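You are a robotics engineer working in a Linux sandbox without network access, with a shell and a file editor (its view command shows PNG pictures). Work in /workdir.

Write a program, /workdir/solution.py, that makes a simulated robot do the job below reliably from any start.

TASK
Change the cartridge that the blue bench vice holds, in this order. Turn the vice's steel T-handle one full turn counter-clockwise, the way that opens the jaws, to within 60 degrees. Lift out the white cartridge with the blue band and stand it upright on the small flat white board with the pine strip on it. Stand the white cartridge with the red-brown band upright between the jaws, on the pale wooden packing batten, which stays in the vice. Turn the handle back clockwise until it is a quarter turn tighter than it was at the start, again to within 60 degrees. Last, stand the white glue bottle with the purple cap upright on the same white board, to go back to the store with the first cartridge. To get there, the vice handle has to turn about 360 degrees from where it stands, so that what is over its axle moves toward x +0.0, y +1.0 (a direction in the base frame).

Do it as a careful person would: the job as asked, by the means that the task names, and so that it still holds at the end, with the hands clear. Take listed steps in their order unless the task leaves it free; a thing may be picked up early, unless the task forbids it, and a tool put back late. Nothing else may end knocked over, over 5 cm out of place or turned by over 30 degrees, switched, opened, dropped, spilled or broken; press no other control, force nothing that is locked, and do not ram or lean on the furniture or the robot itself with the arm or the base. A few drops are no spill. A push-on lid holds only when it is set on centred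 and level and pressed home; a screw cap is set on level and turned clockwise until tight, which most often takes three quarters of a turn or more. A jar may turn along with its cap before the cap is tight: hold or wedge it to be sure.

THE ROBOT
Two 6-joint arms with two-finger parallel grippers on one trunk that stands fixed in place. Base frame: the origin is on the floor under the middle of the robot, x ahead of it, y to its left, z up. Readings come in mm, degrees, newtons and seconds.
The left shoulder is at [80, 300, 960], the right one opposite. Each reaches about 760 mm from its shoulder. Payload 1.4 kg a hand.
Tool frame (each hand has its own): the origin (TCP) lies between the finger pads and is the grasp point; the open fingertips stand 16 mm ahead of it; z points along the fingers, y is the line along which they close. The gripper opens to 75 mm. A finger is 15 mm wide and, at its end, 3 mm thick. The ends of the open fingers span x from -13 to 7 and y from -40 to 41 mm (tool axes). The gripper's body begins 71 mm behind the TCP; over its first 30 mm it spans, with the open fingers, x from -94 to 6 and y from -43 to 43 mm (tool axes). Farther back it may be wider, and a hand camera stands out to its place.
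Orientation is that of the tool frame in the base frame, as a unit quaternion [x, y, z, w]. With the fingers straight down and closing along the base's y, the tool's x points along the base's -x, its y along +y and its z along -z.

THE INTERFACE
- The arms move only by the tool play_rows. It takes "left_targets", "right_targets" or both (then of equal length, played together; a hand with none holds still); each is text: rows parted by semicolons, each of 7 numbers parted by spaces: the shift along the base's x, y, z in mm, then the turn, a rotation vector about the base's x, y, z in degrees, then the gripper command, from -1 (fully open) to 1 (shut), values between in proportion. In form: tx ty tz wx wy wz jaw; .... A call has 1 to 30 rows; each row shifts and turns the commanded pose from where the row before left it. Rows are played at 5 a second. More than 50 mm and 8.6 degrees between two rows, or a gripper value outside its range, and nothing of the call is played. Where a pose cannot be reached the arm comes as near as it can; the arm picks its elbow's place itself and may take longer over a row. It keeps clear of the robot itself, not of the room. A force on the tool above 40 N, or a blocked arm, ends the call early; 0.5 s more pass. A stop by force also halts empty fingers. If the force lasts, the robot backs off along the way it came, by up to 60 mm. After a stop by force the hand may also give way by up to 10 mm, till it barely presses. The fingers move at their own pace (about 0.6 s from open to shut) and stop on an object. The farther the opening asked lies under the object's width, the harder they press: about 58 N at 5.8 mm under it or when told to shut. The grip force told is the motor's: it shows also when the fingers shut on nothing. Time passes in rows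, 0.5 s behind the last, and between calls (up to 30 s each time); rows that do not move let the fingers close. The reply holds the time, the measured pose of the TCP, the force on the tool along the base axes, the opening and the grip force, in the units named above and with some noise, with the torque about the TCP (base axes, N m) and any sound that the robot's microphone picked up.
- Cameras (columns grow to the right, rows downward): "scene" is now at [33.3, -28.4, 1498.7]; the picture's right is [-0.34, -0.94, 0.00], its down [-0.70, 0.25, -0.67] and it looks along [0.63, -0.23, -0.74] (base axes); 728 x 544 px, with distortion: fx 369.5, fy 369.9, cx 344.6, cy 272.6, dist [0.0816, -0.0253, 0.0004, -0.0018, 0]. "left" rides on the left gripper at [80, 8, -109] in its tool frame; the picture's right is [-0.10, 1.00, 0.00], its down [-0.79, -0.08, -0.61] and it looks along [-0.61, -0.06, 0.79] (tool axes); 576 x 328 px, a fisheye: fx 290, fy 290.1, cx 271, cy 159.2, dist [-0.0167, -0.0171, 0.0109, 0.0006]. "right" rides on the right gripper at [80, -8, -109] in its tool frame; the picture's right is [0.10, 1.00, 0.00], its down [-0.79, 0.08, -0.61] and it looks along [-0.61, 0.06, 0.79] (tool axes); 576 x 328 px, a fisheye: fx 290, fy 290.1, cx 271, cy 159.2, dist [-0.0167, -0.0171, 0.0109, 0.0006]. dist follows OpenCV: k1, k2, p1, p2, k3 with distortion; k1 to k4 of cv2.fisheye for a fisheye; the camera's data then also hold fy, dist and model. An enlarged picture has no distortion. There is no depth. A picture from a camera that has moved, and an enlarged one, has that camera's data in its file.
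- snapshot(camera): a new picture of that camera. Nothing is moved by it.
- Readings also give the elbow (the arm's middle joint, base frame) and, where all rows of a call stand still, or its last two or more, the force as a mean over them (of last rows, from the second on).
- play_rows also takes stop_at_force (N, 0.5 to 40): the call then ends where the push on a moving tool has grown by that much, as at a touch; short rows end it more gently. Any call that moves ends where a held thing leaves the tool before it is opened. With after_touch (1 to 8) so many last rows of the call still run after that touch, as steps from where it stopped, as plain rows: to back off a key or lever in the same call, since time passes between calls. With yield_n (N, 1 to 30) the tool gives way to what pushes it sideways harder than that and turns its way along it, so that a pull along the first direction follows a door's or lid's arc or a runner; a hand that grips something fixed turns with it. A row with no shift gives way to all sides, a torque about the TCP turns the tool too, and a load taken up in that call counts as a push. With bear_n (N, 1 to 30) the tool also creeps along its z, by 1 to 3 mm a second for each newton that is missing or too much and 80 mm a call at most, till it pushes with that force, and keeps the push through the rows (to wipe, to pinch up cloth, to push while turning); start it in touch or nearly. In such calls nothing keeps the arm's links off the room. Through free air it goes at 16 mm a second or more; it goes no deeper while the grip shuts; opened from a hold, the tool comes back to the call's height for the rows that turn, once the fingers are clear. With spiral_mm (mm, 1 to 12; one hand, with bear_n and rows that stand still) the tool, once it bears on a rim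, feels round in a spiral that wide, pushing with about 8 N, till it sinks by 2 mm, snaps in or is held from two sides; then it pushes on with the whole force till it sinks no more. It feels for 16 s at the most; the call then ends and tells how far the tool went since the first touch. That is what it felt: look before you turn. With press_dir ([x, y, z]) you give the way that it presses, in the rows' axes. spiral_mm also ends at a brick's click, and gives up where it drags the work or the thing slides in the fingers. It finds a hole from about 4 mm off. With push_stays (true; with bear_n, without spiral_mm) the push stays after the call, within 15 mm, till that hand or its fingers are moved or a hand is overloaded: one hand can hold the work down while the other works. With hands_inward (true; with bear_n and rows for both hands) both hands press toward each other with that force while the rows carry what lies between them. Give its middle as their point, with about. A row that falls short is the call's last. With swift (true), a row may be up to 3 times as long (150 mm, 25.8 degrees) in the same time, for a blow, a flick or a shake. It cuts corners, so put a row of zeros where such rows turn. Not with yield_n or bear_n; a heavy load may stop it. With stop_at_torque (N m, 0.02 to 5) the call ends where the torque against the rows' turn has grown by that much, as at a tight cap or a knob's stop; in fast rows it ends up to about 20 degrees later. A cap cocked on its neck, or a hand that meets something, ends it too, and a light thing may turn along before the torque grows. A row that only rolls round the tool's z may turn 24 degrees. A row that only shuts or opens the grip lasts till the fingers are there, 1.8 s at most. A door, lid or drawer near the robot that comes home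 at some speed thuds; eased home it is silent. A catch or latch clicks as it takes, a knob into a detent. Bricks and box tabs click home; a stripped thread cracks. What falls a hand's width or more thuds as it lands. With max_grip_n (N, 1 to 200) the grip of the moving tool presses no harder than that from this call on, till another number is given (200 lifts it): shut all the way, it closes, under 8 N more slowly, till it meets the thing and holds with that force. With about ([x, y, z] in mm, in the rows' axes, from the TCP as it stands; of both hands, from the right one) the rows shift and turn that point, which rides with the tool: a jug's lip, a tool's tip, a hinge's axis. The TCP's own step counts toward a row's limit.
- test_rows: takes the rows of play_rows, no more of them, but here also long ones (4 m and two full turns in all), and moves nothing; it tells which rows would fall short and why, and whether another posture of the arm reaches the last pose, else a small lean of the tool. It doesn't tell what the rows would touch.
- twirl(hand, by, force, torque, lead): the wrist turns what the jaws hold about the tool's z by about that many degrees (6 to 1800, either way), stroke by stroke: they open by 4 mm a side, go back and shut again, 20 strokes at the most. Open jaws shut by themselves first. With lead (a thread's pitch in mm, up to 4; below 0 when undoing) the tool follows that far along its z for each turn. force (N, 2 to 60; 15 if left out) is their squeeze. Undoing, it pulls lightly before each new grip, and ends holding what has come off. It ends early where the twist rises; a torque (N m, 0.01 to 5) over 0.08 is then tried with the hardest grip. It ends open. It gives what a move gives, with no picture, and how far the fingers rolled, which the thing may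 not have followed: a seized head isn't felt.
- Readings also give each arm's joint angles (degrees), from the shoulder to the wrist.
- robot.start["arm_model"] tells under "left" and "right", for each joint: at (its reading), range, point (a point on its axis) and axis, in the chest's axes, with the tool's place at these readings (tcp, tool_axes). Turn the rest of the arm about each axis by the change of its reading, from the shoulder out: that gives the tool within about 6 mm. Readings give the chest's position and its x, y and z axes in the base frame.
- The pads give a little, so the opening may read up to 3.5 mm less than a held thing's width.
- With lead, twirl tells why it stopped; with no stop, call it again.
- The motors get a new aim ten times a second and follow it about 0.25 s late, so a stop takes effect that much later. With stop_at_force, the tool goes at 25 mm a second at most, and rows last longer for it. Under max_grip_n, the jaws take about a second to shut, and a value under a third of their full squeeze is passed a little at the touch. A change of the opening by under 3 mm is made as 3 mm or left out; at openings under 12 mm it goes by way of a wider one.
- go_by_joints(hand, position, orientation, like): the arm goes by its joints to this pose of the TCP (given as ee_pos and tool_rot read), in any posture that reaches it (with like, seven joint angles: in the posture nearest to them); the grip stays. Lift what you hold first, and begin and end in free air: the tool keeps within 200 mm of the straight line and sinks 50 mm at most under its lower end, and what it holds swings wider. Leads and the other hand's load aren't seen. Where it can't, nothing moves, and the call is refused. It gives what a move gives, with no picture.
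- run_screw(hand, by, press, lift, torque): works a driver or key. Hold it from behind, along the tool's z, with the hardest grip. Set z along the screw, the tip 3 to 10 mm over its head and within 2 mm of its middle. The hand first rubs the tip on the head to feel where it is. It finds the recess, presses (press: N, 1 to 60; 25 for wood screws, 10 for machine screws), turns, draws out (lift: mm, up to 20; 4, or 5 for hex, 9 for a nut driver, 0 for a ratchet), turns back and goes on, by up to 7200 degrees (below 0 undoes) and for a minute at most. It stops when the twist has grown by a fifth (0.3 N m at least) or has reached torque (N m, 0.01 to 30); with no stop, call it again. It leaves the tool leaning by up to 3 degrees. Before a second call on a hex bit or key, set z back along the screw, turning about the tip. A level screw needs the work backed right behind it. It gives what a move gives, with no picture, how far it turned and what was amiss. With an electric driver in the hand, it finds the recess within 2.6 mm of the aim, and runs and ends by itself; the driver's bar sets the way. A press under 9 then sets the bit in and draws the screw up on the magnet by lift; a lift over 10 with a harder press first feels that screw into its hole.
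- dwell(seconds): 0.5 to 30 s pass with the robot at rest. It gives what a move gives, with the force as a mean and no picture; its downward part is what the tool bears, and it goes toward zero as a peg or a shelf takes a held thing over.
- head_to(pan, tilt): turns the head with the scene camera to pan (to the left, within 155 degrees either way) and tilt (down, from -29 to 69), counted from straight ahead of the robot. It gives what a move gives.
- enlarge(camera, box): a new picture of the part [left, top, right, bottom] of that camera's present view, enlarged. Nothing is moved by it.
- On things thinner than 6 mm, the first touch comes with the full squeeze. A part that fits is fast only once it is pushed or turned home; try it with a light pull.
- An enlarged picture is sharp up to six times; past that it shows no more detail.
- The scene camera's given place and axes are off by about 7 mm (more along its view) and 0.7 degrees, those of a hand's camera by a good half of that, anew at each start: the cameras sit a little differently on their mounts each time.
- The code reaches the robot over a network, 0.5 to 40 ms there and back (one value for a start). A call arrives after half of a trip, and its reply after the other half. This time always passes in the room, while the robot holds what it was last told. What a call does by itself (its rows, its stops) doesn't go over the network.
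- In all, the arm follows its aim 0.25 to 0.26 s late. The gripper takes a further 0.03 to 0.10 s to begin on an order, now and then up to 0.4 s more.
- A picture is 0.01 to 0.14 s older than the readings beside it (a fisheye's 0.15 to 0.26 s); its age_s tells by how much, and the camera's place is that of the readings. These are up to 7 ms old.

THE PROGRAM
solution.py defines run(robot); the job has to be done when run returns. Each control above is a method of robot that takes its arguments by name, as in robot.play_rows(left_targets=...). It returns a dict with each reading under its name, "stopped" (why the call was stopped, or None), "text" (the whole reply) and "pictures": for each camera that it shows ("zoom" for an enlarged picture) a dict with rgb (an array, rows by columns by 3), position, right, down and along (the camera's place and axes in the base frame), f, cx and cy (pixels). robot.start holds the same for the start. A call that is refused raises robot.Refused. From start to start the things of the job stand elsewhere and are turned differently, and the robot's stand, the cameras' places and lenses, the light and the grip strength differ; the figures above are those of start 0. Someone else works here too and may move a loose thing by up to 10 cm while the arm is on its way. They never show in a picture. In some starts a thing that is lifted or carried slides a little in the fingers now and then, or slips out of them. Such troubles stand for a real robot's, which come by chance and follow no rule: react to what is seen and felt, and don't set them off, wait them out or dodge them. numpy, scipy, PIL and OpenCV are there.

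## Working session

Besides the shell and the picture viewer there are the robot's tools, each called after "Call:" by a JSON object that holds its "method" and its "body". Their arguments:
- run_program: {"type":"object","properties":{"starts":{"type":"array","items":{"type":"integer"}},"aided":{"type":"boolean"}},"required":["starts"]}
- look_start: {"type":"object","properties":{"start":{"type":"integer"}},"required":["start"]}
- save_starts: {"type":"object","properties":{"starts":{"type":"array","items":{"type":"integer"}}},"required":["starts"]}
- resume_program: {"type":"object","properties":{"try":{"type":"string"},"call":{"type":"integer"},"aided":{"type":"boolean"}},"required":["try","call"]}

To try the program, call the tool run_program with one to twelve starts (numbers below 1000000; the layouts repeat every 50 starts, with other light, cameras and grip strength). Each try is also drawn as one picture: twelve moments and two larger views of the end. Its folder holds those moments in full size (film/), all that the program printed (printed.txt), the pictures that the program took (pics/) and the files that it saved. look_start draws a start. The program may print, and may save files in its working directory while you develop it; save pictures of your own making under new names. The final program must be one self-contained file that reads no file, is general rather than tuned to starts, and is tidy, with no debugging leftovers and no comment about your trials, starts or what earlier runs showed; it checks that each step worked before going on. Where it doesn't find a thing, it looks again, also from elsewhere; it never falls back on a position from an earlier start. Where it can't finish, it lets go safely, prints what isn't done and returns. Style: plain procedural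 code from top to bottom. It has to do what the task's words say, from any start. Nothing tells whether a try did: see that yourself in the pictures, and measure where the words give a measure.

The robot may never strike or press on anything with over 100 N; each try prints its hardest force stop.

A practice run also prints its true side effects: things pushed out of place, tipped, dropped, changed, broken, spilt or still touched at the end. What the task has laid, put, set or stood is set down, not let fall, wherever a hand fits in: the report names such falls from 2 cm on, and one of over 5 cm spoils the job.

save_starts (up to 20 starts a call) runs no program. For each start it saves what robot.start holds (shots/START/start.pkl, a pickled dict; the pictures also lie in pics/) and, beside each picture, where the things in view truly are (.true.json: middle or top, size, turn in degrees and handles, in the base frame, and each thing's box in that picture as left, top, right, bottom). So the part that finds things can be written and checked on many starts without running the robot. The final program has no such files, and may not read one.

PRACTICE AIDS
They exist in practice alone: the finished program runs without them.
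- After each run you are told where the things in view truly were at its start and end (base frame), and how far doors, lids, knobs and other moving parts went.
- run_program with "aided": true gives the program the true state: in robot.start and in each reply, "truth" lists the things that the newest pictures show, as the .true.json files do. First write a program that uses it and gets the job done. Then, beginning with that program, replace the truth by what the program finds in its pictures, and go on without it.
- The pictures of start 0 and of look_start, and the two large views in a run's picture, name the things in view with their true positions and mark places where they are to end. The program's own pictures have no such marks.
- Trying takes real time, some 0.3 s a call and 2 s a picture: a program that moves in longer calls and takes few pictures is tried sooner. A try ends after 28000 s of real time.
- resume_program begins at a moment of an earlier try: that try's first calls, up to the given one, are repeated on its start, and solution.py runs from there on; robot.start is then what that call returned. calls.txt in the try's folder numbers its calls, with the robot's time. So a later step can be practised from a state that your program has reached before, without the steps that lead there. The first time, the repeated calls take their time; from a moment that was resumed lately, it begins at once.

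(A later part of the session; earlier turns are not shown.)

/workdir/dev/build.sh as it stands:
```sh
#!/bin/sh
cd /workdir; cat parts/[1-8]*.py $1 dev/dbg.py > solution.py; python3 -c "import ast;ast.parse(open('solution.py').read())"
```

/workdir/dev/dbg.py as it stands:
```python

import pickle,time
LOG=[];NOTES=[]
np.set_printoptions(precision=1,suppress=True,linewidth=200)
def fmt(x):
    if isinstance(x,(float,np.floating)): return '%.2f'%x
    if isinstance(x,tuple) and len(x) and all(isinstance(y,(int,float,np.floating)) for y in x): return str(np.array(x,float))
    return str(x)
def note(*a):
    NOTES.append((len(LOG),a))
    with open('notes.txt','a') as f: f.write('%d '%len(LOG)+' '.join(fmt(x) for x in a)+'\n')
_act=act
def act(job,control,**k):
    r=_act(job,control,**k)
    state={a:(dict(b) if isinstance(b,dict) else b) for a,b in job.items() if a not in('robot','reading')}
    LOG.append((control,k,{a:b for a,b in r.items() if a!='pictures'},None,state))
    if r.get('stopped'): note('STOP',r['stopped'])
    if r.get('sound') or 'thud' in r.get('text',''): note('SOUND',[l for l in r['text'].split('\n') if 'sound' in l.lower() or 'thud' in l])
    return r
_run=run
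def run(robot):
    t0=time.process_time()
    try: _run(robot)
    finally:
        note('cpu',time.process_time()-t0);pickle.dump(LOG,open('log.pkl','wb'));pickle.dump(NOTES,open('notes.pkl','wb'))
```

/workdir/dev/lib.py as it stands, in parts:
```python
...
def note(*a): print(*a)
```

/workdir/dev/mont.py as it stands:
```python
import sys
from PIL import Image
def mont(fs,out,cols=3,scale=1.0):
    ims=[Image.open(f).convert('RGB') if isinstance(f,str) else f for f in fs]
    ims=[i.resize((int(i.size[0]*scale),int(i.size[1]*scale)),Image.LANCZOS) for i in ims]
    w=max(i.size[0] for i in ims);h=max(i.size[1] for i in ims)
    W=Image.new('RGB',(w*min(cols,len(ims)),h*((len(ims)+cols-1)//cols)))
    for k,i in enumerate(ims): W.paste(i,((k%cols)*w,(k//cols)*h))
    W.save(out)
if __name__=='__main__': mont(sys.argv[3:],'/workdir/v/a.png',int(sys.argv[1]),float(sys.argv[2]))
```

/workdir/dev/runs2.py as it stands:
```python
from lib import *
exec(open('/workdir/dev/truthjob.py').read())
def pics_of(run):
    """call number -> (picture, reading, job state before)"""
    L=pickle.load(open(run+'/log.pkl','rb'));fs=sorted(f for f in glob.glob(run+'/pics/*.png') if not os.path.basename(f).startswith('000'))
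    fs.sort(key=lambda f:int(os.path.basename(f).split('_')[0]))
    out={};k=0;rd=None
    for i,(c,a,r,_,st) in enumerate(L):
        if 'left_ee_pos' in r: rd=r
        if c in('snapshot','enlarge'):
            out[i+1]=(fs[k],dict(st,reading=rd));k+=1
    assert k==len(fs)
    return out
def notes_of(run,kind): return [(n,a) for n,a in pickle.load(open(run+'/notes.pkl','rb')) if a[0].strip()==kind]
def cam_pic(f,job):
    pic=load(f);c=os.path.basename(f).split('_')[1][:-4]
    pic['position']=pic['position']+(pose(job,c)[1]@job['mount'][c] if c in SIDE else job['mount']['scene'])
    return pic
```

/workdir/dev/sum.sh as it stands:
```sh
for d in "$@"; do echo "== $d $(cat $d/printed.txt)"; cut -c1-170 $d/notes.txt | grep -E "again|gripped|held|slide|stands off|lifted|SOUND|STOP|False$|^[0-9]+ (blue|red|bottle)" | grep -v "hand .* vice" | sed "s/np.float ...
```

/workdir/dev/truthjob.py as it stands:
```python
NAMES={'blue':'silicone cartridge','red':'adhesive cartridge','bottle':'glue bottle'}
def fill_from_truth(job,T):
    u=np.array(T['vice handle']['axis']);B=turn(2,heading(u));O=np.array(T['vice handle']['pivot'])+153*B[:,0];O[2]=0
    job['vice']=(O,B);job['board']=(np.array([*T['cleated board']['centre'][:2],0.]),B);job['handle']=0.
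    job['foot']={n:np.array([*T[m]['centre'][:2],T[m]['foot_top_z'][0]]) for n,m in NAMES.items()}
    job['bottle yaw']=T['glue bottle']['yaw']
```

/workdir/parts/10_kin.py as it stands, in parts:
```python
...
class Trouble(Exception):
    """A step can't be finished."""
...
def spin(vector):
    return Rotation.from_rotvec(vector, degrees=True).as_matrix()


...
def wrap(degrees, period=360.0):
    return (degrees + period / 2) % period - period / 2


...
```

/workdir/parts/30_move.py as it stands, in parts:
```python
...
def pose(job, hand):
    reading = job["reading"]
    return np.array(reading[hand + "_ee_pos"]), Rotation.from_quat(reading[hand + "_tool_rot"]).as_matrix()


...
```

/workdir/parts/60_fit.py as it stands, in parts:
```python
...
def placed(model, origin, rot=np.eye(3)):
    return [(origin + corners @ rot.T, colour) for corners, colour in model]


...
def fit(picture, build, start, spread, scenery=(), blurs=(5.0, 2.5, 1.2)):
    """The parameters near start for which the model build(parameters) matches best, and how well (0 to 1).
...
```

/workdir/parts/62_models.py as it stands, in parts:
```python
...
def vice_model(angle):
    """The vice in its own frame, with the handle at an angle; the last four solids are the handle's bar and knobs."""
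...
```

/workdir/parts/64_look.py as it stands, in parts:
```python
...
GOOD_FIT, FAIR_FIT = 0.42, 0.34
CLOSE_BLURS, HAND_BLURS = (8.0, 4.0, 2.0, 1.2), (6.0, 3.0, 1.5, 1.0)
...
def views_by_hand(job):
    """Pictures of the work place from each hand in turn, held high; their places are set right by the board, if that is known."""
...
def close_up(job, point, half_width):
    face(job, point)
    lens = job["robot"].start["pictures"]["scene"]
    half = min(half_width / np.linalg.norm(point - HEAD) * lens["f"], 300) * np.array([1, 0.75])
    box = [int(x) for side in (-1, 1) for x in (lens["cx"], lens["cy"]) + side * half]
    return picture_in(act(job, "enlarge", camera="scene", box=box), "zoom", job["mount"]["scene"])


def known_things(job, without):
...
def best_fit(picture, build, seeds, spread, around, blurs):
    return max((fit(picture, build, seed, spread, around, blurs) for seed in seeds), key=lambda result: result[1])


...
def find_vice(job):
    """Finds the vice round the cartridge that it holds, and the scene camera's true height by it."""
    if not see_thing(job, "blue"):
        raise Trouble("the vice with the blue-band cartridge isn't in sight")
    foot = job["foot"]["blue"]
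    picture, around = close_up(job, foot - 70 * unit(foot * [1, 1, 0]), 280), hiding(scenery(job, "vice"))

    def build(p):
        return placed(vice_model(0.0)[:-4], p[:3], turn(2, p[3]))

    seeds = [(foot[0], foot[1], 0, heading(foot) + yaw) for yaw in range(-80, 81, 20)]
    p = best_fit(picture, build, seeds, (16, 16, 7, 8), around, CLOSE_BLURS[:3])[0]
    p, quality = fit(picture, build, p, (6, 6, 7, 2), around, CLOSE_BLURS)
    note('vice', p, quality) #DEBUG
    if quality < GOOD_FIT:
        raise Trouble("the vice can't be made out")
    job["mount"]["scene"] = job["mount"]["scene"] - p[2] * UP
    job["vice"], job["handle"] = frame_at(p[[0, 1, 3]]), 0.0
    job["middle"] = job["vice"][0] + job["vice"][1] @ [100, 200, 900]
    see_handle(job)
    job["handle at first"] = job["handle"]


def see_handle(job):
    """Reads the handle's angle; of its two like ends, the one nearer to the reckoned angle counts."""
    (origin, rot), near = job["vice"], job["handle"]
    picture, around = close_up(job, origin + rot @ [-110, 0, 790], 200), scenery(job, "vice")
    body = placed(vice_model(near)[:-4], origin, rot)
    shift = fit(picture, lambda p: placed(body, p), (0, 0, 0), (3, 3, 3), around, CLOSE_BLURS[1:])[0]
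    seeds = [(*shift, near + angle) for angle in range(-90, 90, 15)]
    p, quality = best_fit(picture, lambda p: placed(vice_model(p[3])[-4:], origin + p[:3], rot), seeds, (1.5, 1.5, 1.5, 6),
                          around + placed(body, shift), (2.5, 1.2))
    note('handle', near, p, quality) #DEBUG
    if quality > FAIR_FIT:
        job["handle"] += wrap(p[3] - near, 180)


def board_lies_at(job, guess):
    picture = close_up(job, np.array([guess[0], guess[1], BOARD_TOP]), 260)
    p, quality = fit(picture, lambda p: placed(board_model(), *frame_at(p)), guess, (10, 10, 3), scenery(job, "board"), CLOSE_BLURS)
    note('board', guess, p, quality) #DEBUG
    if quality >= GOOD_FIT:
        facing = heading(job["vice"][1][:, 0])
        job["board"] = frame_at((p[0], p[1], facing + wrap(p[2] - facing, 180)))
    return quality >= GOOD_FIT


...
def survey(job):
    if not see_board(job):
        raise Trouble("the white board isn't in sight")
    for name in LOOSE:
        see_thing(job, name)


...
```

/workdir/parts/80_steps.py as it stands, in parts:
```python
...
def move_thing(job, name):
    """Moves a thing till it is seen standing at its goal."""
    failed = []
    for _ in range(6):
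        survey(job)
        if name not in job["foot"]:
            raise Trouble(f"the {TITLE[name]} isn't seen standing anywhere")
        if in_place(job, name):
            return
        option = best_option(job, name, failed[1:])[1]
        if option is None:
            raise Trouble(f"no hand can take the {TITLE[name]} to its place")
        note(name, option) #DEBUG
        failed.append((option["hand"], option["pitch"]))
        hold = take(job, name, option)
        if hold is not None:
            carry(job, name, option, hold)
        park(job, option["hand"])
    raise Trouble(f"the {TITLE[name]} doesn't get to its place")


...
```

View /workdir/v/a.png

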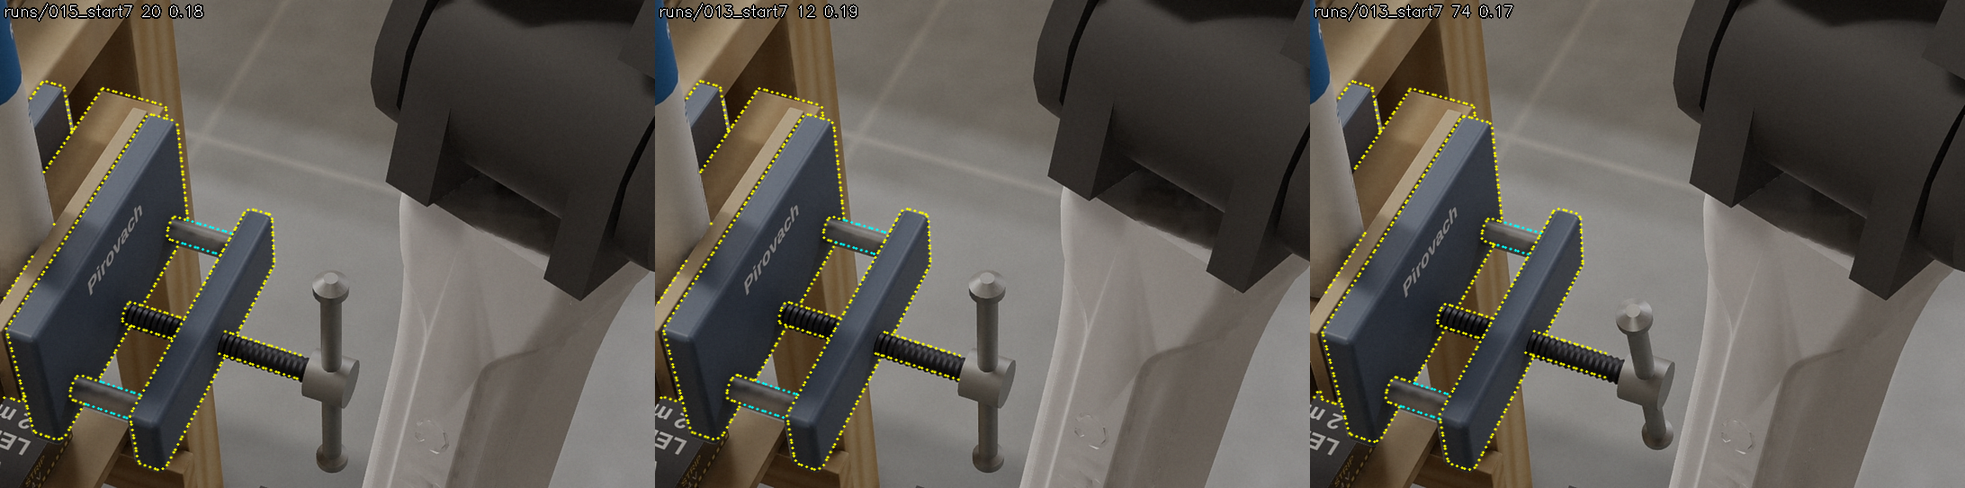

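```bash
cd /workdir && python3 - <<'E'
f='parts/64_look.py';s=open(f).read()
s=s.replace('''    job["middle"] = job["vice"][0] + job["vice"][1] @ [100, 200, 900]
    see_handle(job)
    job["handle at first"] = job["handle"]
''','''    job["middle"] = job["vice"][0] + job["vice"][1] @ [100, 200, 900]
''')
a=s.index('def see_handle');b=s.index('def board_lies_at')
s=s[:a]+'''def see_handle(job, picture=None):
    """Reads the handle's angle, if it is seen; of its two like ends, the one nearer to the reckoned angle counts."""
    (origin, rot), near, doubt = job["vice"], job["handle"], 10.0 if picture else 3.0
    picture, around = picture or close_up(job, origin + rot @ [-110, 0, 790], 200), known_things(job, "vice")
    body = placed(vice_model(near)[:-4], origin, rot)
    shift = fit(picture, lambda p: placed(body, p), (0, 0, 0), [doubt] * 3, around, CLOSE_BLURS[1:])[0]
    seeds = [(*shift, near + angle) for angle in range(-90, 90, 15)]
    p, quality = best_fit(picture, lambda p: placed(vice_model(p[3])[-4:], origin + p[:3], rot), seeds, [doubt / 2] * 3 + [6],
                          around + placed(body, shift), (2.5, 1.2))
    note('handle', near, p, quality) #DEBUG
    if quality > FAIR_FIT:
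        job["handle"] += wrap(p[3] - near, 180)
    return quality > FAIR_FIT


def find_handle(job):
    if not see_handle(job) and not any(see_handle(job, picture) for picture in views_by_hand(job)):
        raise Trouble("the vice's handle isn't in sight")
    job["handle at first"] = job["handle"]


'''+s[b:]
open(f,'w').write(s)
f='parts/80_steps.py';s=open(f).read()
s=s.replace('''        survey(job)
        while left_to_do''','''        survey(job)
        find_handle(job)
        while left_to_do''')
open(f,'w').write(s)
E
cat > dev/u7.py <<'E'
from runs2 import *
import lib
for run in sorted(glob.glob('runs/01[34]_*')):
  P=pics_of(run);out=run[5:]
  for n,a in notes_of(run,'handle'):
    f,job=P[n];pic=cam_pic(f,job);job=dict(job)
    lib.close_up=lambda *x: pic;R=[];lib.note=lambda *x:R.append(x)
    see_handle(job);out+=' | %.0f %.2f -> %.0f %.2f'%(a[2][3],a[3],R[0][2][3],R[0][3])
  print(out)
for run in sorted(glob.glob('runs/015_*')):
  P=pics_of(run)
  for n,a in notes_of(run,'hand'):
    f,job=P[n];pic=cam_pic(f,job);job=dict(job);hand=a[1];p=a[3];tcp=pose(job,hand)[0];back=spin(-p[3:6])
    pic.update(position=back@(pic['position']-tcp)+tcp-p[:3],axes=back@pic['axes'])
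    R=[];lib.note=lambda *x:R.append(x);see_handle(job,pic);print(run,hand,R[0][2],'%.2f'%R[0][3])
E
python3 dev/u7.py
```

```text
013_start2 | -1 0.66 -> -1 0.66 | 356 0.67 -> 356 0.67 | -82 0.57 -> -82 0.57
013_start3 | 1 0.56 -> 1 0.56 | 365 0.56 -> 365 0.56 | 323 0.65 -> 323 0.65 | -83 0.59 -> -83 0.59
013_start4 | 1 0.54 -> 1 0.54 | 361 0.53 -> 361 0.53 | -83 0.54 -> -83 0.54
013_start5 | 0 0.58 -> 0 0.58 | 367 0.57 -> 367 0.57 | 56 0.59 -> 56 0.59 | -85 0.63 -> -85 0.63
013_start6 | 0 0.57 -> 0 0.57 | 357 0.56 -> 357 0.56 | -87 0.62 -> -87 0.62
013_start7 | 22 0.19 -> -0 0.59 | 391 0.17 -> 372 0.52 | -88 0.66 -> -88 0.62
014_start10 | -2 0.66 -> -2 0.66 | 361 0.66 -> 361 0.66 | -86 0.66 -> -86 0.66
014_start11 | -1 0.62 -> -1 0.62 | 359 0.63 -> 359 0.63 | -81 0.51 -> -81 0.51
014_start12 | -1 0.64 -> -1 0.64 | 366 0.62 -> 366 0.62 | -85 0.63 -> -85 0.63
014_start15 | -0 0.67 -> -0 0.67 | 361 0.66 -> 361 0.66 | -84 0.57 -> -84 0.57
014_start16 | -0 0.65 -> -0 0.65 | 357 0.67 -> 357 0.67 | 21 0.50 -> 21 0.50 | -84 0.54 -> -84 0.54
014_start2 | -1 0.66 -> -1 0.66 | 350 0.68 -> 350 0.68 | -83 0.58 -> -83 0.58
014_start8 | 1 0.57 -> 1 0.57 | 368 0.55 -> 368 0.55 | -88 0.60 -> -88 0.60
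014_start9 | -1 0.64 -> -1 0.64 | 375 0.59 -> 375 0.59 | -88 0.60 -> -88 0.60
runs/015_start15 left [-15.7   2.8   4.8  -4.3] 0.58
runs/015_start15 left [-17.1   3.4   5.1  -4.7] 0.57
runs/015_start15 right [ -7.5 -21.8 -10.4  52.1] 0.80
runs/015_start6 left [ -8.3   5.6 -10.7  -3.3] 0.63
runs/015_start6 left [ -9.9   2.5 -10.2  -3.7] 0.64
runs/015_start7 left [-31.4  -0.5  -1.3  -7.2] 0.53
runs/015_start7 left [-33.6  -5.3  18.3 -13.9] 0.50
runs/015_start7 right [  0.   0.   0. -90.] 0.00
```

```bash
cd /workdir && sh dev/build.sh
```

```text
(no output)
```

Call:
{"method": "run_program", "body": {"starts": [15,21,23,2,17,18,19,20,22,26]}}

```text
start 15: the program ran to its end; ended at 711 s after 402 calls; force stops 0; side effects: none; picture: runs/016_start15/film.png
truly, at the start (base frame, mm): vice handle middle [574.0, -218.0, 777.0], turned to 720.0 degrees (shut 0.0, open 4900.0); silicone cartridge middle [672.0, -91.0, 940.0], turned 45.0 degrees; cleated board middle [764.0, 57.0, 868.0], turned 135.0 degrees; adhesive cartridge middle [464.0, 256.0, 977.0], turned 124.0 degrees; pale batten middle [687.0, -105.0, 808.0], turned 45.0 degrees; glue bottle middle [592.0, 244.0, 947.0], turned 46.0 degrees; vice jaw middle [659.0, -133.0, 813.0], slid to 6.0 (shut -2.0, open 55.0); front right carcass screw middle [791.0, 409.0, 1023.0], slid to 0.0 (shut -1.0, open 23.0)
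truly, at the end (base frame, mm): vice handle middle [574.0, -218.0, 777.0], turned to 801.8 degrees (shut 0.0, open 4900.0); silicone cartridge middle [711.0, 30.0, 995.0], turned 59.0 degrees; cleated board middle [764.0, 57.0, 868.0], turned 135.0 degrees; adhesive cartridge middle [678.0, -96.0, 940.0], turned 75.0 degrees; pale batten middle [687.0, -105.0, 808.0], turned 45.0 degrees; glue bottle middle [592.0, 244.0, 947.0], turned 46.0 degrees
truly, parts that move: vice handle turns from 0 (shut) to 4900 (open) degrees: 720 at the start, 361.7 to 801.8 on the way, 801.8 at the end; vice jaw slides from -2 (shut) to 55 (open) mm: 6 at the start, 2 to 6.9 on the way, 6.9 at the end; front right carcass screw slides from -1 (shut) to 23 (open) mm: 0 at the start, 0 to 0 on the way, 0 at the end; right cleat screw slides from -1 (shut) to 27 (open) mm: 26 at the start, 26 to 26 on the way, 26 at the end; left cleat screw slides from -1 (shut) to 27 (open) mm: 26 at the start, 26 to 26 on the way, 26 at the end; back right carcass screw slides from -1 (shut) to 23 (open) mm: 0 at the start, 0 to 0 on the way, 0 at the end
Stopped, as the glue bottle doesn't get to its place. Not done: standing the glue bottle on the board, making sure that all still stands in its place.

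start 21: the program ran to its end; ended at 654 s after 384 calls; force stops 0; side effects: none; picture: runs/016_start21/film.png
truly, at the start (base frame, mm): vice handle middle [574.0, -218.0, 777.0], turned to 720.0 degrees (shut 0.0, open 4900.0); silicone cartridge middle [672.0, -91.0, 940.0], turned 45.0 degrees; cleated board middle [774.0, 103.0, 868.0], turned 135.0 degrees; adhesive cartridge middle [418.0, 310.0, 977.0], turned 146.0 degrees; pale batten middle [687.0, -105.0, 808.0], turned 45.0 degrees; glue bottle middle [520.0, 171.0, 947.0], turned -99.0 degrees; vice jaw middle [659.0, -133.0, 813.0], slid to 6.0 (shut -2.0, open 55.0)
truly, at the end (base frame, mm): vice handle middle [574.0, -218.0, 777.0], turned to 805.0 degrees (shut 0.0, open 4900.0); silicone cartridge middle [723.0, 80.0, 994.0], turned 85.0 degrees; cleated board middle [774.0, 103.0, 868.0], turned 135.0 degrees; adhesive cartridge middle [683.0, -101.0, 940.0], turned 105.0 degrees; pale batten middle [687.0, -105.0, 808.0], turned 45.0 degrees; glue bottle middle [633.0, 148.0, 964.0], turned -45.0 degrees
truly, parts that move: vice handle turns from 0 (shut) to 4900 (open) degrees: 720 at the start, 367.4 to 805 on the way, 805 at the end; vice jaw slides from -2 (shut) to 55 (open) mm: 6 at the start, 2.1 to 6.9 on the way, 6.9 at the end; right cleat screw slides from -1 (shut) to 27 (open) mm: 26 at the start, 26 to 26 on the way, 26 at the end; left cleat screw slides from -1 (shut) to 27 (open) mm: 26 at the start, 26 to 26 on the way, 26 at the end; front right carcass screw slides from -1 (shut) to 23 (open) mm: 0 at the start, 0 to 0 on the way, 0 at the end; back right carcass screw slides from -1 (shut) to 23 (open) mm: 0 at the start, 0 to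 0 on the way, 0 at the end

start 23: the program ran to its end; ended at 527 s after 321 calls; force stops 3, the hardest at 40 N; side effects: none; picture: runs/016_start23/film.png
truly, at the start (base frame, mm): vice handle middle [574.0, -218.0, 777.0], turned to 720.0 degrees (shut 0.0, open 4900.0); silicone cartridge middle [672.0, -91.0, 940.0], turned 45.0 degrees; cleated board middle [761.0, 54.0, 868.0], turned 135.0 degrees; adhesive cartridge middle [452.0, 243.0, 977.0], turned -63.0 degrees; pale batten middle [687.0, -105.0, 808.0], turned 45.0 degrees; glue bottle middle [517.0, 183.0, 947.0], turned 19.0 degrees; vice jaw middle [659.0, -133.0, 813.0], slid to 6.0 (shut -2.0, open 55.0); front right carcass screw middle [791.0, 409.0, 1023.0], slid to 0.0 (shut -1.0, open 23.0); pine cleat middle [761.0, 54.0, 886.0], turned 135.0 degrees; back right carcass screw middle [918.0, 282.0, 1023.0], slid to 0.0 (shut -1.0, open 23.0)
truly, at the end (base frame, mm): vice handle middle [574.0, -218.0, 777.0], turned to 799.9 degrees (shut 0.0, open 4900.0); silicone cartridge middle [683.0, 52.0, 994.0], turned 43.0 degrees; cleated board middle [761.0, 54.0, 868.0], turned 135.0 degrees; adhesive cartridge middle [679.0, -96.0, 940.0], turned -75.0 degrees; pale batten middle [687.0, -105.0, 808.0], turned 45.0 degrees; glue bottle middle [732.0, 175.0, 964.0], turned 2.0 degrees
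truly, parts that move: vice handle turns from 0 (shut) to 4900 (open) degrees: 720 at the start, 362.7 to 799.9 on the way, 799.9 at the end; vice jaw slides from -2 (shut) to 55 (open) mm: 6 at the start, 2 to 6.9 on the way, 6.9 at the end; front right carcass screw slides from -1 (shut) to 23 (open) mm: 0 at the start, 0 to 0 on the way, 0 at the end; back right carcass screw slides from -1 (shut) to 23 (open) mm: 0 at the start, 0 to 0 on the way, 0 at the end; left cleat screw slides from -1 (shut) to 27 (open) mm: 26 at the start, 26 to 26 on the way, 26 at the end; right cleat screw slides from -1 (shut) to 27 (open) mm: 26 at the start, 26 to 26 on the way, 26 at the end; gauge drawer slides from 0 (shut) to 360 (open) mm: 0 at the start, 0 to 0 on the way, 0 at the end

start 2: the program ran to its end; ended at 538 s after 323 calls; force stops 0; side effects: none; picture: runs/016_start2/film.png
truly, at the start (base frame, mm): vice handle middle [574.0, -218.0, 777.0], turned to 720.0 degrees (shut 0.0, open 4900.0); silicone cartridge middle [672.0, -91.0, 940.0], turned 45.0 degrees; cleated board middle [720.0, 157.0, 868.0], turned 135.0 degrees; adhesive cartridge middle [395.0, 293.0, 977.0], turned 66.0 degrees; pale batten middle [687.0, -105.0, 808.0], turned 45.0 degrees; glue bottle middle [539.0, 284.0, 947.0], turned -101.0 degrees; vice jaw middle [659.0, -133.0, 813.0], slid to 6.0 (shut -2.0, open 55.0); pine cleat middle [720.0, 157.0, 886.0], turned 135.0 degrees
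truly, at the end (base frame, mm): vice handle middle [574.0, -218.0, 777.0], turned to 803.3 degrees (shut 0.0, open 4900.0); silicone cartridge middle [675.0, 116.0, 994.0], turned 79.0 degrees; cleated board middle [720.0, 157.0, 868.0], turned 135.0 degrees; adhesive cartridge middle [679.0, -96.0, 940.0], turned 15.0 degrees; pale batten middle [687.0, -105.0, 808.0], turned 45.0 degrees; glue bottle middle [599.0, 188.0, 964.0], turned 157.0 degrees
truly, parts that move: vice handle turns from 0 (shut) to 4900 (open) degrees: 720 at the start, 360.3 to 803.3 on the way, 803.3 at the end; vice jaw slides from -2 (shut) to 55 (open) mm: 6 at the start, 2 to 6.9 on the way, 6.9 at the end; left cleat screw slides from -1 (shut) to 27 (open) mm: 26 at the start, 26 to 26 on the way, 26 at the end; right cleat screw slides from -1 (shut) to 27 (open) mm: 26 at the start, 26 to 26 on the way, 26 at the end; front right carcass screw slides from -1 (shut) to 23 (open) mm: 0 at the start, 0 to 0 on the way, 0 at the end; back right carcass screw slides from -1 (shut) to 23 (open) mm: 0 at the start, 0 to 0 on the way, 0 at the end

start 17: the program ran to its end; ended at 455 s after 270 calls; force stops 0; side effects: none; picture: runs/016_start17/film.png
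truly, at the start (base frame, mm): vice handle middle [351.0, -210.0, 777.0], turned to 720.0 degrees (shut 0.0, open 4900.0); silicone cartridge middle [512.0, -190.0, 940.0], turned 0.0 degrees; cleated board middle [720.0, -135.0, 868.0], turned 90.0 degrees; adhesive cartridge middle [603.0, 209.0, 977.0], turned -66.0 degrees; pale batten middle [511.0, -210.0, 808.0], turned 0.0 degrees; glue bottle middle [707.0, 123.0, 947.0], turned -1.0 degrees; vice jaw middle [472.0, -210.0, 813.0], slid to 6.0 (shut -2.0, open 55.0); pine cleat middle [720.0, -135.0, 886.0], turned 90.0 degrees; worktop end piece middle [770.0, -385.0, 914.0], turned 0.0 degrees
truly, at the end (base frame, mm): vice handle middle [352.0, -210.0, 777.0], turned to 806.6 degrees (shut 0.0, open 4900.0); silicone cartridge middle [649.0, -134.0, 994.0], turned -5.0 degrees; cleated board middle [720.0, -135.0, 868.0], turned 90.0 degrees; adhesive cartridge middle [512.0, -202.0, 940.0], turned -90.0 degrees; pale batten middle [512.0, -210.0, 808.0], turned 0.0 degrees; glue bottle middle [645.0, -17.0, 964.0], turned -23.0 degrees
truly, parts that move: vice handle turns from 0 (shut) to 4900 (open) degrees: 720 at the start, 364.6 to 806.6 on the way, 806.6 at the end; vice jaw slides from -2 (shut) to 55 (open) mm: 6 at the start, 2.1 to 7 on the way, 7 at the end; left cleat screw slides from -1 (shut) to 27 (open) mm: 26 at the start, 26 to 26 on the way, 26 at the end; right cleat screw slides from -1 (shut) to 27 (open) mm: 26 at the start, 26 to 26 on the way, 26 at the end; back right carcass screw slides from -1 (shut) to 23 (open) mm: 0 at the start, 0 to 0 on the way, 0 at the end; front right carcass screw slides from -1 (shut) to 23 (open) mm: 0 at the start, 0 to 0 on the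 way, 0 at the end

start 18: the program ran to its end; ended at 489 s after 301 calls; force stops 0; side effects: none; picture: runs/016_start18/film.png
truly, at the start (base frame, mm): vice handle middle [301.0, -460.0, 777.0], turned to 720.0 degrees (shut 0.0, open 4900.0); silicone cartridge middle [462.0, -440.0, 940.0], turned 0.0 degrees; cleated board middle [670.0, -325.0, 868.0], turned 90.0 degrees; adhesive cartridge middle [565.0, -37.0, 977.0], turned -4.0 degrees; pale batten middle [461.0, -460.0, 808.0], turned 0.0 degrees; glue bottle middle [703.0, -107.0, 947.0], turned -133.0 degrees; vice jaw middle [422.0, -460.0, 813.0], slid to 6.0 (shut -2.0, open 55.0); pine cleat middle [670.0, -325.0, 886.0], turned 90.0 degrees; worktop end piece middle [720.0, -575.0, 914.0], turned 0.0 degrees
truly, at the end (base frame, mm): vice handle middle [302.0, -460.0, 777.0], turned to 805.0 degrees (shut 0.0, open 4900.0); silicone cartridge middle [608.0, -323.0, 994.0], turned 21.0 degrees; cleated board middle [670.0, -325.0, 868.0], turned 90.0 degrees; adhesive cartridge middle [462.0, -447.0, 940.0], turned -60.0 degrees; pale batten middle [462.0, -460.0, 808.0], turned 0.0 degrees; glue bottle middle [592.0, -203.0, 964.0], turned -151.0 degrees
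truly, parts that move: vice handle turns from 0 (shut) to 4900 (open) degrees: 720 at the start, 360 to 805 on the way, 805 at the end; vice jaw slides from -2 (shut) to 55 (open) mm: 6 at the start, 2 to 6.9 on the way, 6.9 at the end; left cleat screw slides from -1 (shut) to 27 (open) mm: 26 at the start, 26 to 26 on the way, 26 at the end; back right carcass screw slides from -1 (shut) to 23 (open) mm: 0 at the start, 0 to 0 on the way, 0 at the end; front right carcass screw slides from -1 (shut) to 23 (open) mm: 0 at the start, 0 to 0 on the way, 0 at the end; right cleat screw slides from -1 (shut) to 27 (open) mm: 26 at the start, 26 to 26 on the way, 26 at the end

start 19: the program ran to its end; ended at 522 s after 306 calls; force stops 1, the hardest at 40 N; side effects: none; picture: runs/016_start19/film.png
truly, at the start (base frame, mm): vice handle middle [574.0, -148.0, 777.0], turned to 720.0 degrees (shut 0.0, open 4900.0); silicone cartridge middle [672.0, -20.0, 940.0], turned 45.0 degrees; cleated board middle [765.0, 129.0, 868.0], turned 135.0 degrees; adhesive cartridge middle [491.0, 334.0, 977.0], turned -126.0 degrees; pale batten middle [687.0, -35.0, 808.0], turned 45.0 degrees; glue bottle middle [533.0, 201.0, 947.0], turned 124.0 degrees; vice jaw middle [659.0, -62.0, 813.0], slid to 6.0 (shut -2.0, open 55.0)
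truly, at the end (base frame, mm): vice handle middle [572.0, -150.0, 777.0], turned to 448.1 degrees (shut 0.0, open 4900.0); silicone cartridge middle [719.0, 87.0, 994.0], turned 77.0 degrees; cleated board middle [765.0, 129.0, 868.0], turned 135.0 degrees; adhesive cartridge middle [681.0, -29.0, 940.0], turned -159.0 degrees; pale batten middle [687.0, -35.0, 808.0], turned 45.0 degrees; glue bottle middle [645.0, 154.0, 964.0], turned 146.0 degrees
truly, parts that move: vice handle turns from 0 (shut) to 4900 (open) degrees: 720 at the start, 216.5 to 720 on the way, 448.1 at the end; vice jaw slides from -2 (shut) to 55 (open) mm: 6 at the start, 0.4 to 6 on the way, 3 at the end; right cleat screw slides from -1 (shut) to 27 (open) mm: 26 at the start, 26 to 26 on the way, 26 at the end; left cleat screw slides from -1 (shut) to 27 (open) mm: 26 at the start, 26 to 26 on the way, 26 at the end; back right carcass screw slides from -1 (shut) to 23 (open) mm: 0 at the start, 0 to 0 on the way, 0 at the end; front right carcass screw slides from -1 (shut) to 23 (open) mm: 0 at the start, 0 to 0 on the way, 0 at the end

start 20: the program ran to its end; ended at 465 s after 294 calls; force stops 0; side effects: none; picture: runs/016_start20/film.png
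truly, at the start (base frame, mm): vice handle middle [201.0, -510.0, 777.0], turned to 720.0 degrees (shut 0.0, open 4900.0); silicone cartridge middle [362.0, -490.0, 940.0], turned 0.0 degrees; cleated board middle [570.0, -401.0, 868.0], turned 90.0 degrees; adhesive cartridge middle [485.0, -54.0, 977.0], turned 12.0 degrees; pale batten middle [361.0, -510.0, 808.0], turned 0.0 degrees; glue bottle middle [599.0, -141.0, 947.0], turned 99.0 degrees; vice jaw middle [322.0, -510.0, 813.0], slid to 6.0 (shut -2.0, open 55.0); worktop end piece middle [620.0, -651.0, 914.0], turned 0.0 degrees; pine cleat middle [570.0, -401.0, 886.0], turned 90.0 degrees
truly, at the end (base frame, mm): vice handle middle [202.0, -510.0, 777.0], turned to 809.8 degrees (shut 0.0, open 4900.0); silicone cartridge middle [508.0, -399.0, 994.0], turned 17.0 degrees; cleated board middle [570.0, -401.0, 868.0], turned 90.0 degrees; adhesive cartridge middle [362.0, -528.0, 940.0], turned -60.0 degrees; pale batten middle [362.0, -510.0, 808.0], turned 0.0 degrees; glue bottle middle [505.0, -280.0, 964.0], turned 77.0 degrees
truly, parts that move: vice handle turns from 0 (shut) to 4900 (open) degrees: 720 at the start, 348.2 to 809.8 on the way, 809.8 at the end; vice jaw slides from -2 (shut) to 55 (open) mm: 6 at the start, 1.9 to 7 on the way, 7 at the end; left cleat screw slides from -1 (shut) to 27 (open) mm: 26 at the start, 26 to 26 on the way, 26 at the end; back right carcass screw slides from -1 (shut) to 23 (open) mm: 0 at the start, 0 to 0 on the way, 0 at the end; front right carcass screw slides from -1 (shut) to 23 (open) mm: 0 at the start, 0 to 0 on the way, 0 at the end; right cleat screw slides from -1 (shut) to 27 (open) mm: 26 at the start, 26 to 26 on the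 way, 26 at the end

start 22: the program ran to its end; ended at 530 s after 318 calls; force stops 0; side effects: none; picture: runs/016_start22/film.png
truly, at the start (base frame, mm): vice handle middle [201.0, -510.0, 777.0], turned to 720.0 degrees (shut 0.0, open 4900.0); silicone cartridge middle [362.0, -490.0, 940.0], turned 0.0 degrees; cleated board middle [570.0, -412.0, 868.0], turned 90.0 degrees; adhesive cartridge middle [481.0, -159.0, 977.0], turned 180.0 degrees; pale batten middle [361.0, -510.0, 808.0], turned 0.0 degrees; glue bottle middle [428.0, -270.0, 947.0], turned 99.0 degrees; vice jaw middle [322.0, -510.0, 813.0], slid to 6.0 (shut -2.0, open 55.0); worktop end piece middle [620.0, -662.0, 914.0], turned 0.0 degrees; pine cleat middle [570.0, -412.0, 886.0], turned 90.0 degrees
truly, at the end (base frame, mm): vice handle middle [202.0, -510.0, 777.0], turned to 804.9 degrees (shut 0.0, open 4900.0); silicone cartridge middle [508.0, -463.0, 994.0], turned 14.0 degrees; cleated board middle [570.0, -412.0, 868.0], turned 90.0 degrees; adhesive cartridge middle [362.0, -519.0, 940.0], turned 150.0 degrees; pale batten middle [362.0, -510.0, 808.0], turned 0.0 degrees; glue bottle middle [490.0, -305.0, 964.0], turned 174.0 degrees
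truly, parts that move: vice handle turns from 0 (shut) to 4900 (open) degrees: 720 at the start, 347.6 to 804.9 on the way, 804.9 at the end; vice jaw slides from -2 (shut) to 55 (open) mm: 6 at the start, 1.9 to 6.9 on the way, 6.9 at the end; right cleat screw slides from -1 (shut) to 27 (open) mm: 26 at the start, 26 to 26 on the way, 26 at the end; left cleat screw slides from -1 (shut) to 27 (open) mm: 26 at the start, 26 to 26 on the way, 26 at the end; back right carcass screw slides from -1 (shut) to 23 (open) mm: 0 at the start, 0 to 0 on the way, 0 at the end; front right carcass screw slides from -1 (shut) to 23 (open) mm: 0 at the start, 0 to 0 on the way, 0 at the end
The glue bottle has slipped out of the fingers.

start 26: the program ran to its end; ended at 434 s after 271 calls; force stops 0; side effects: none; picture: runs/016_start26/film.png
truly, at the start (base frame, mm): vice handle middle [301.0, -510.0, 777.0], turned to 720.0 degrees (shut 0.0, open 4900.0); silicone cartridge middle [462.0, -490.0, 940.0], turned 0.0 degrees; cleated board middle [670.0, -366.0, 868.0], turned 90.0 degrees; adhesive cartridge middle [551.0, -55.0, 977.0], turned -25.0 degrees; pale batten middle [461.0, -510.0, 808.0], turned 0.0 degrees; glue bottle middle [551.0, -134.0, 947.0], turned 83.0 degrees; vice jaw middle [422.0, -510.0, 813.0], slid to 6.0 (shut -2.0, open 55.0)
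truly, at the end (base frame, mm): vice handle middle [302.0, -510.0, 777.0], turned to 807.3 degrees (shut 0.0, open 4900.0); silicone cartridge middle [608.0, -420.0, 994.0], turned 13.0 degrees; cleated board middle [670.0, -366.0, 868.0], turned 90.0 degrees; adhesive cartridge middle [462.0, -498.0, 940.0], turned -30.0 degrees; pale batten middle [462.0, -510.0, 808.0], turned 0.0 degrees; glue bottle middle [600.0, -258.0, 965.0], turned 4.0 degrees
truly, parts that move: vice handle turns from 0 (shut) to 4900 (open) degrees: 720 at the start, 343.5 to 807.3 on the way, 807.3 at the end; vice jaw slides from -2 (shut) to 55 (open) mm: 6 at the start, 1.8 to 7 on the way, 7 at the end; left cleat screw slides from -1 (shut) to 27 (open) mm: 26 at the start, 26 to 26 on the way, 26 at the end; back right carcass screw slides from -1 (shut) to 23 (open) mm: 0 at the start, 0 to 0 on the way, 0 at the end; front right carcass screw slides from -1 (shut) to 23 (open) mm: 0 at the start, 0 to 0 on the way, 0 at the end; right cleat screw slides from -1 (shut) to 27 (open) mm: 26 at the start, 26 to 26 on the way, 26 at the end
```

```bash
cd /workdir && sed -n '1,75p' runs/016_start19/notes.txt | cut -c1-150 | sed 's/  */ /g' | grep -v "stands\|board"
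```

```text
10 vice [689.7 -39.1 -4.4 45.1] 0.66
26 handle 0.00 [-0.5 0.1 -0.8 -0.4] 0.59
26 stroke right -24 -0.38 94.62 -0.38
28 hand right vice [-3.5 9.1 3.2 1. -2. 1.5 0.1] 0.60 False
33 pinched 18.40 [ 18.8 50.1 61.2 54.7 -20.7 59.9]
34 crank 12 6.00 f 6.60 r 81.50 u 1.90 0.00
35 crank 18 13.80 f 7.40 r 81.80 u 1.90 -0.00
36 crank 26 26.90 f 7.20 r 82.50 u 1.60 -0.00
37 crank 51 51.80 f 7.00 r 84.10 u 0.80 -0.00
38 crank 76 77.90 f 6.40 r 84.60 u 0.40 0.00
39 crank 95 95.10 f 6.30 r 82.30 u -0.70 0.00
42 stroke right -24 -84.92 95.08 95.08
45 hand right vice [-5.7 9.3 6. -0.1 -2.5 0.2 1. ] 0.51 False
48 pinched 19.20 [ 11.2 65.6 48.1 49.7 -20.3 53.7]
49 crank -72 -79.90 f 8.00 r 80.20 u 2.40 0.00
50 crank -68 -76.00 f 10.50 r 80.10 u 2.80 -0.00
51 crank -64 -64.10 f 10.60 r 81.00 u 3.40 -0.00
52 crank -40 -40.70 f 10.80 r 80.50 u 3.40 0.00
53 crank -17 -12.60 f 9.80 r 83.30 u 2.00 -0.00
54 crank 11 15.10 f 9.10 r 87.40 u 1.50 0.00
55 crank 39 50.70 f 6.90 r 93.50 u 0.40 -0.00
56 crank 75 77.60 f 6.10 r 92.60 u -1.10 0.00
57 crank 95 96.70 f 5.50 r 92.70 u -1.40 0.00
60 stroke right -24 -83.26 1.74 276.74
63 hand right vice [-5.8 9.8 5.8 -0.2 -2.2 0.2 2.2] 0.53 False
66 pinched 19.20 [ 11.2 65.4 47.7 50.7 -20.3 53.5]
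67 crank -69 -74.30 f 9.40 r 80.10 u 2.50 0.00
68 crank -62 -64.20 f 10.10 r 80.30 u 3.00 -0.00
69 crank -40 -37.80 f 9.30 r 81.30 u 2.20 0.00
70 crank -14 -12.30 f 9.00 r 83.00 u 1.40 -0.00
71 crank 2 2.00 f 9.00 r 84.70 u 1.60 0.00
77 handle 361.96 [ -0.3 -0.1 -0.3 353.3] 0.60
85 blue {'merit': np.float64(33.305604583758374), 'hand': 'left', 'pitch': 0.0, 'yaw': np.float64(-35.14476541646651), 'slope': 0, 'spot': (-1, 0)}
90 hand left blue [-5.2 2.7 4.2 -2. 1.1 -0.5 -0.4] 0.61 True
92 hand left blue [-6.4 2.9 4. -2.4 2.2 -0.7 3.1] 0.59 True
94 gripped 45.80 [-25.4 51.7 71.5 -32.6 -9.9 -3.3] -35.14 124.20
96 lifted [ 1.1 -1.8 4.1]
96 carry blue [725.6 81.4 877. ] -3.12 1 1
98 off [-1. 0.1 1.2]
99 slide blue [ 1.6 0.3 1. 0.7 -0.7] 0.62
99 hover blue left (array([164.7, 10.4, -8.9]), array([[-0. , 0. , 1. ],
 [-0.1, 1. , -0. ],
 [-1. , -0.1, -0. ]])) [720.4 84.4 929. ]
101 held left blue [-6.4 2.9 4. ] [-4.5 5.6 7.5 -0. -3. ] 0.55
106 off [ 0.8 0.1 -0.7]
108 off [ 0.4 -0. -0.6]
109 lower 32.41 5.80 1.60
110 lower 32.90 1.30 -0.80
130 red {'merit': np.float64(43.685287626550746), 'hand': 'left', 'pitch': 8.0, 'yaw': np.float64(4.447954008756935), 'slope': 8, 'spot': (0, 12)}
136 hand left red [ 1.3 0.2 -0.7 -3.2 -3.9 1.3 -2.6] 0.47 True
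139 hand left red [ 1.3 0.8 1.7 -2.4 -3.5 1.2 0.5] 0.47 True
142 gripped 45.20 [ 5. -4.3 140.3 -41.3 -0.6 -2.6] 4.45 125.32
143 lifted [ 1. 1.1 -5.8]
143 carry red [680.5 -31.3 823. ] -27.99 5 2
```

```bash
cd /workdir && sh dev/sum.sh runs/016_start15 runs/016_start21 | cut -c1-130; grep -B3 -A2 STOP runs/016_start23/notes.txt | cut -c1-160
```

```text
== runs/016_start15 Stopped, as the glue bottle doesn't get to its place. Not done: standing the glue bottle on the board, making 
86 blue {merit: (21.8), hand: right, pitch: 16.0, yaw: (17.7), slope: 16, spot: (0, 62)}
98 gripped 44.60 [ 18.9 41.9 75.7 -12.2 -0.7 2.7] 17.72 43.98
100 lifted [-0.1 -0.1 3.8]
103 slide blue [-1.5 -0.3 0.4 -0.3 0.2] 0.45
105 held right blue [-6.1 12.1 3.9] [-5.1 10. 7.1 -0.4 0.5] 0.63
114 stands off [-1.3 -3. -2.8]
126 blue {merit: (38.4), hand: left, pitch: 0.0, yaw: (-32.5), slope: 0, spot: (-1, 25)}
137 gripped 45.50 [-33.2 48.6 78.1 -40.9 0.6 2.7] -32.52 43.67
138 STOP stopped in row 14 (left hand): the arm was blocked; the commanded pose is now the measured one
141 lifted [-0.5 2.7 -2.3]
144 slide blue [-4. 0.5 1.6 0.1 -0.6] 0.62
146 held left blue [-19.8 7.4 22.3] [-17.5 11.7 18.8 1.2 2.1] 0.46
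152 stands off [ 0.6 -1.1 1. ]
172 red {merit: (44.4), hand: right, pitch: 8.0, yaw: (53.0), slope: 8, spot: (0, 12)}
182 gripped 45.20 [ 54.3 48.2 62.9 -15.9 -1.2 3.3] 53.07 44.79
185 lifted [-1.4 -0.7 -5.2]
188 slide red [-3.4 -1. -1. -0.2 1. ] 0.47
190 held right red [-13.1 7.5 10. ] [-7.8 6.8 10.1 -0.4 -0.8] 0.66
200 stands off [-1.2 0.4 -4.6]
257 STOP stopped in row 5 (right hand): the arm was blocked (hand on something outside); the commanded pose is now the measured on
289 bottle {merit: (35.7), hand: left, pitch: 34.0, yaw: (38.7), slope: 34, spot: (-1, 120)}
293 stands bottle [606.2 239.8 860. ] [ 3.6 -2.5 23. ] 0.54 False
309 bottle {merit: (35.7), hand: left, pitch: 34.0, yaw: (38.6), slope: 34, spot: (-1, 120)}
314 stands bottle [606.1 239.5 860. ] [ 3.7 -2.8 21.2] 0.54 False
330 bottle {merit: (27.7), hand: left, pitch: 28.0, yaw: (38.6), slope: 28, spot: (-1, 120)}
335 stands bottle [606.3 239.5 860. ] [0. 0. 0.] 0.00 False
347 bottle {merit: (11.4), hand: left, pitch: 22.0, yaw: (38.6), slope: 22, spot: (-1, 120)}
352 stands bottle [606.4 239.6 860. ] [ -0.3 -0.2 143.8] 0.55 False
364 bottle {merit: (35.7), hand: left, pitch: 34.0, yaw: (38.6), slope: 34, spot: (-1, 120)}
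368 stands bottle [606.2 239.3 860. ] [ 2.6 -3. 20.5] 0.54 False
386 bottle {merit: (35.7), hand: left, pitch: 34.0, yaw: (38.6), slope: 34, spot: (-1, 120)}
391 stands bottle [606.1 239.5 860. ] [ 3.4 -3. 21.9] 0.54 False
== runs/016_start21 
84 blue {merit: (21.2), hand: right, pitch: 16.0, yaw: (18.4), slope: 16, spot: (0, 62)}
88 stands blue [681.9 -92.9 823. ] [ -0.1 0.2 -25.8] 0.44 False
97 gripped 44.90 [ 18.7 41.7 77.5 -14.3 -0.2 0.8] 18.42 77.67
98 lifted [ 2.7 -0.4 -1.9]
101 slide blue [ 0.5 0.1 5.7 -0.3 1.2] 0.44
103 held right blue [-6.7 2. 3.3] [-2.5 3.1 4.4 -0.8 0.6] 0.62
114 stands off [-2.7 -3.2 -0.8]
126 blue {merit: (34.3), hand: left, pitch: 0.0, yaw: (-31.6), slope: 0, spot: (-1, 25)}
138 gripped 45.10 [-31.4 54. 70.7 -36.2 -0.7 2.1] -31.65 77.54
140 lifted [ 2.8 -0.4 5.8]
143 slide blue [-6.4 0.2 0.8 -0.5 1.5] 0.59
145 held left blue [ 1.3 3.3 -1.2] [ 1.3 3.3 -1.2 0. 0. ] 0.00
155 stands off [-1. -0.2 -1.8]
175 red {merit: (42.9), hand: right, pitch: 0.0, yaw: (59.2), slope: 0, spot: (0, 12)}
186 gripped 44.90 [ 59.8 53. 61.1 -25.8 -0.8 1.1] 59.27 78.54
187 STOP stopped in row 11 (right hand): the arm was blocked; the commanded pose is now the measured one
191 lifted [-2.9 -3.9 -9.2]
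194 slide red [-1.4 0.3 3.1 -0.6 0.6] 0.54
196 held right red [-5.5 -0.7 12.2] [-0.9 -2.1 0.2 -1.2 1.5] 0.45
205 STOP stopped in row 5 (right hand): the arm was blocked; the commanded pose is now the measured one
215 lifted [-0.3 0.1 -1. ]
219 slide red [-2.1 0.1 3.1 -0.3 -0.3] 0.50
221 held right red [-0.9 -2.1 0.2] [-3.2 -7.8 -0.9 1.7 -1.5] 0.68
231 STOP stopped in row 5 (right hand): the arm was blocked; the commanded pose is now the measured one
242 lifted [-2. -0.4 -3.3]
245 slide red [-1.3 -0.2 3. -0.3 -0.1] 0.53
247 held right red [-3.2 -7.8 -0.9] [-5.4 -0.8 3.3 0.9 -1.6] 0.59
258 stands off [ 0.2 -2.1 0.9]
334 bottle {merit: (34.5), hand: left, pitch: 34.0, yaw: (-75.2), slope: 34, spot: (-1, 120)}
346 again 46.60 46.40
346 gripped 46.40 [ -3.6 30.8 85.2 39.5 -49.6 60.7] -75.23 78.50
348 lifted [ 2.3 -1.6 1.4]
353 held left bottle [-5.7 -6.6 1.3] [-5.6 4.9 -5.8 -0.8 2.8] 0.52
366 stands off [ 3.9 -1.1 6. ]
368 lifted [0.8 0.4 3.3]
373 stands off [-2.7 1.2 -0.1]
92 hand right blue [-7.1 16.7 21.3 -1.  -4.5  1.9 -2. ] 0.46 True
95 hand right blue [-6.7 17.8 23.8 -1.  -4.5  1.7 -1.8] 0.50 True
97   gripped 45.10 [ 15.5  41.1  89.8 -44.7  17.2  -2.1] 32.83 17.63
98 STOP stopped in row 14 (right hand): the arm was blocked; the commanded pose is now the measured one
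101    lifted [-0.3 -0.8  0.8]
101  carry blue [722.1  -2.2 877. ] 25.71 -4 1
--
       [-1. , -0.1,  0.1]])) [714.2  15.4 943.3]
108 held right blue [-6.7 17.8 23.8] [-9.6 23.8 31.7 -1.6 -2.2] 0.59
110 board [766.3  41.3  44.6] [765.8  41.7  44.4] 0.59
111 STOP stopped in row 5 (right hand): the force on the tool passed its limit at 40 N (the readings are from after the stop); the commanded pose is now the mea
111    off [-14.9 -10.3 -44.6]
114    lifted [-2.  -0.1  3.5]
114  carry blue [704.6  15.6 877. ] 28.12 -4 1
115 STOP stopped in row 6 (right hand): the arm was blocked; the commanded pose is now the measured one
118    lifted [-0.9 -0.7 -5.2]
118  carry blue [704.6  15.6 877. ] 28.12 -4 1
--
       [-1. , -0.1,  0.1]])) [695.3  39.5 953.7]
125 held right blue [-9.6 23.8 31.7] [-6.5 23.7 35.3 -1.8  0.2] 0.56
127 board [766.3  41.3  44.6] [765.4  41.6  44.2] 0.59
128 STOP stopped in row 5 (right hand): the arm was blocked; the commanded pose is now the measured one
129 STOP stopped in row 5 (right hand): the force on the tool passed its limit at 40 N (the readings are from after the stop); the commanded pose is now the mea
130 STOP stopped in row 5 (right hand): the force on the tool passed its limit at 40 N (the readings are from after the stop); the commanded pose is now the mea
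132    off [-13.   -8.3 -32.9]
134    lifted [1.8 1.  3.2]
--
195    off [-1.9  0.8 -0.4]
196    off [ 0.8 -0.2 -0.6]
197    off [-0.1 -0.1  0. ]
198 STOP stopped in row 6 (right hand): the arm was blocked; the commanded pose is now the measured one
202    off [-1.8 -0.8 -3.2]
203    lower 31.25 2.00 1.60
```

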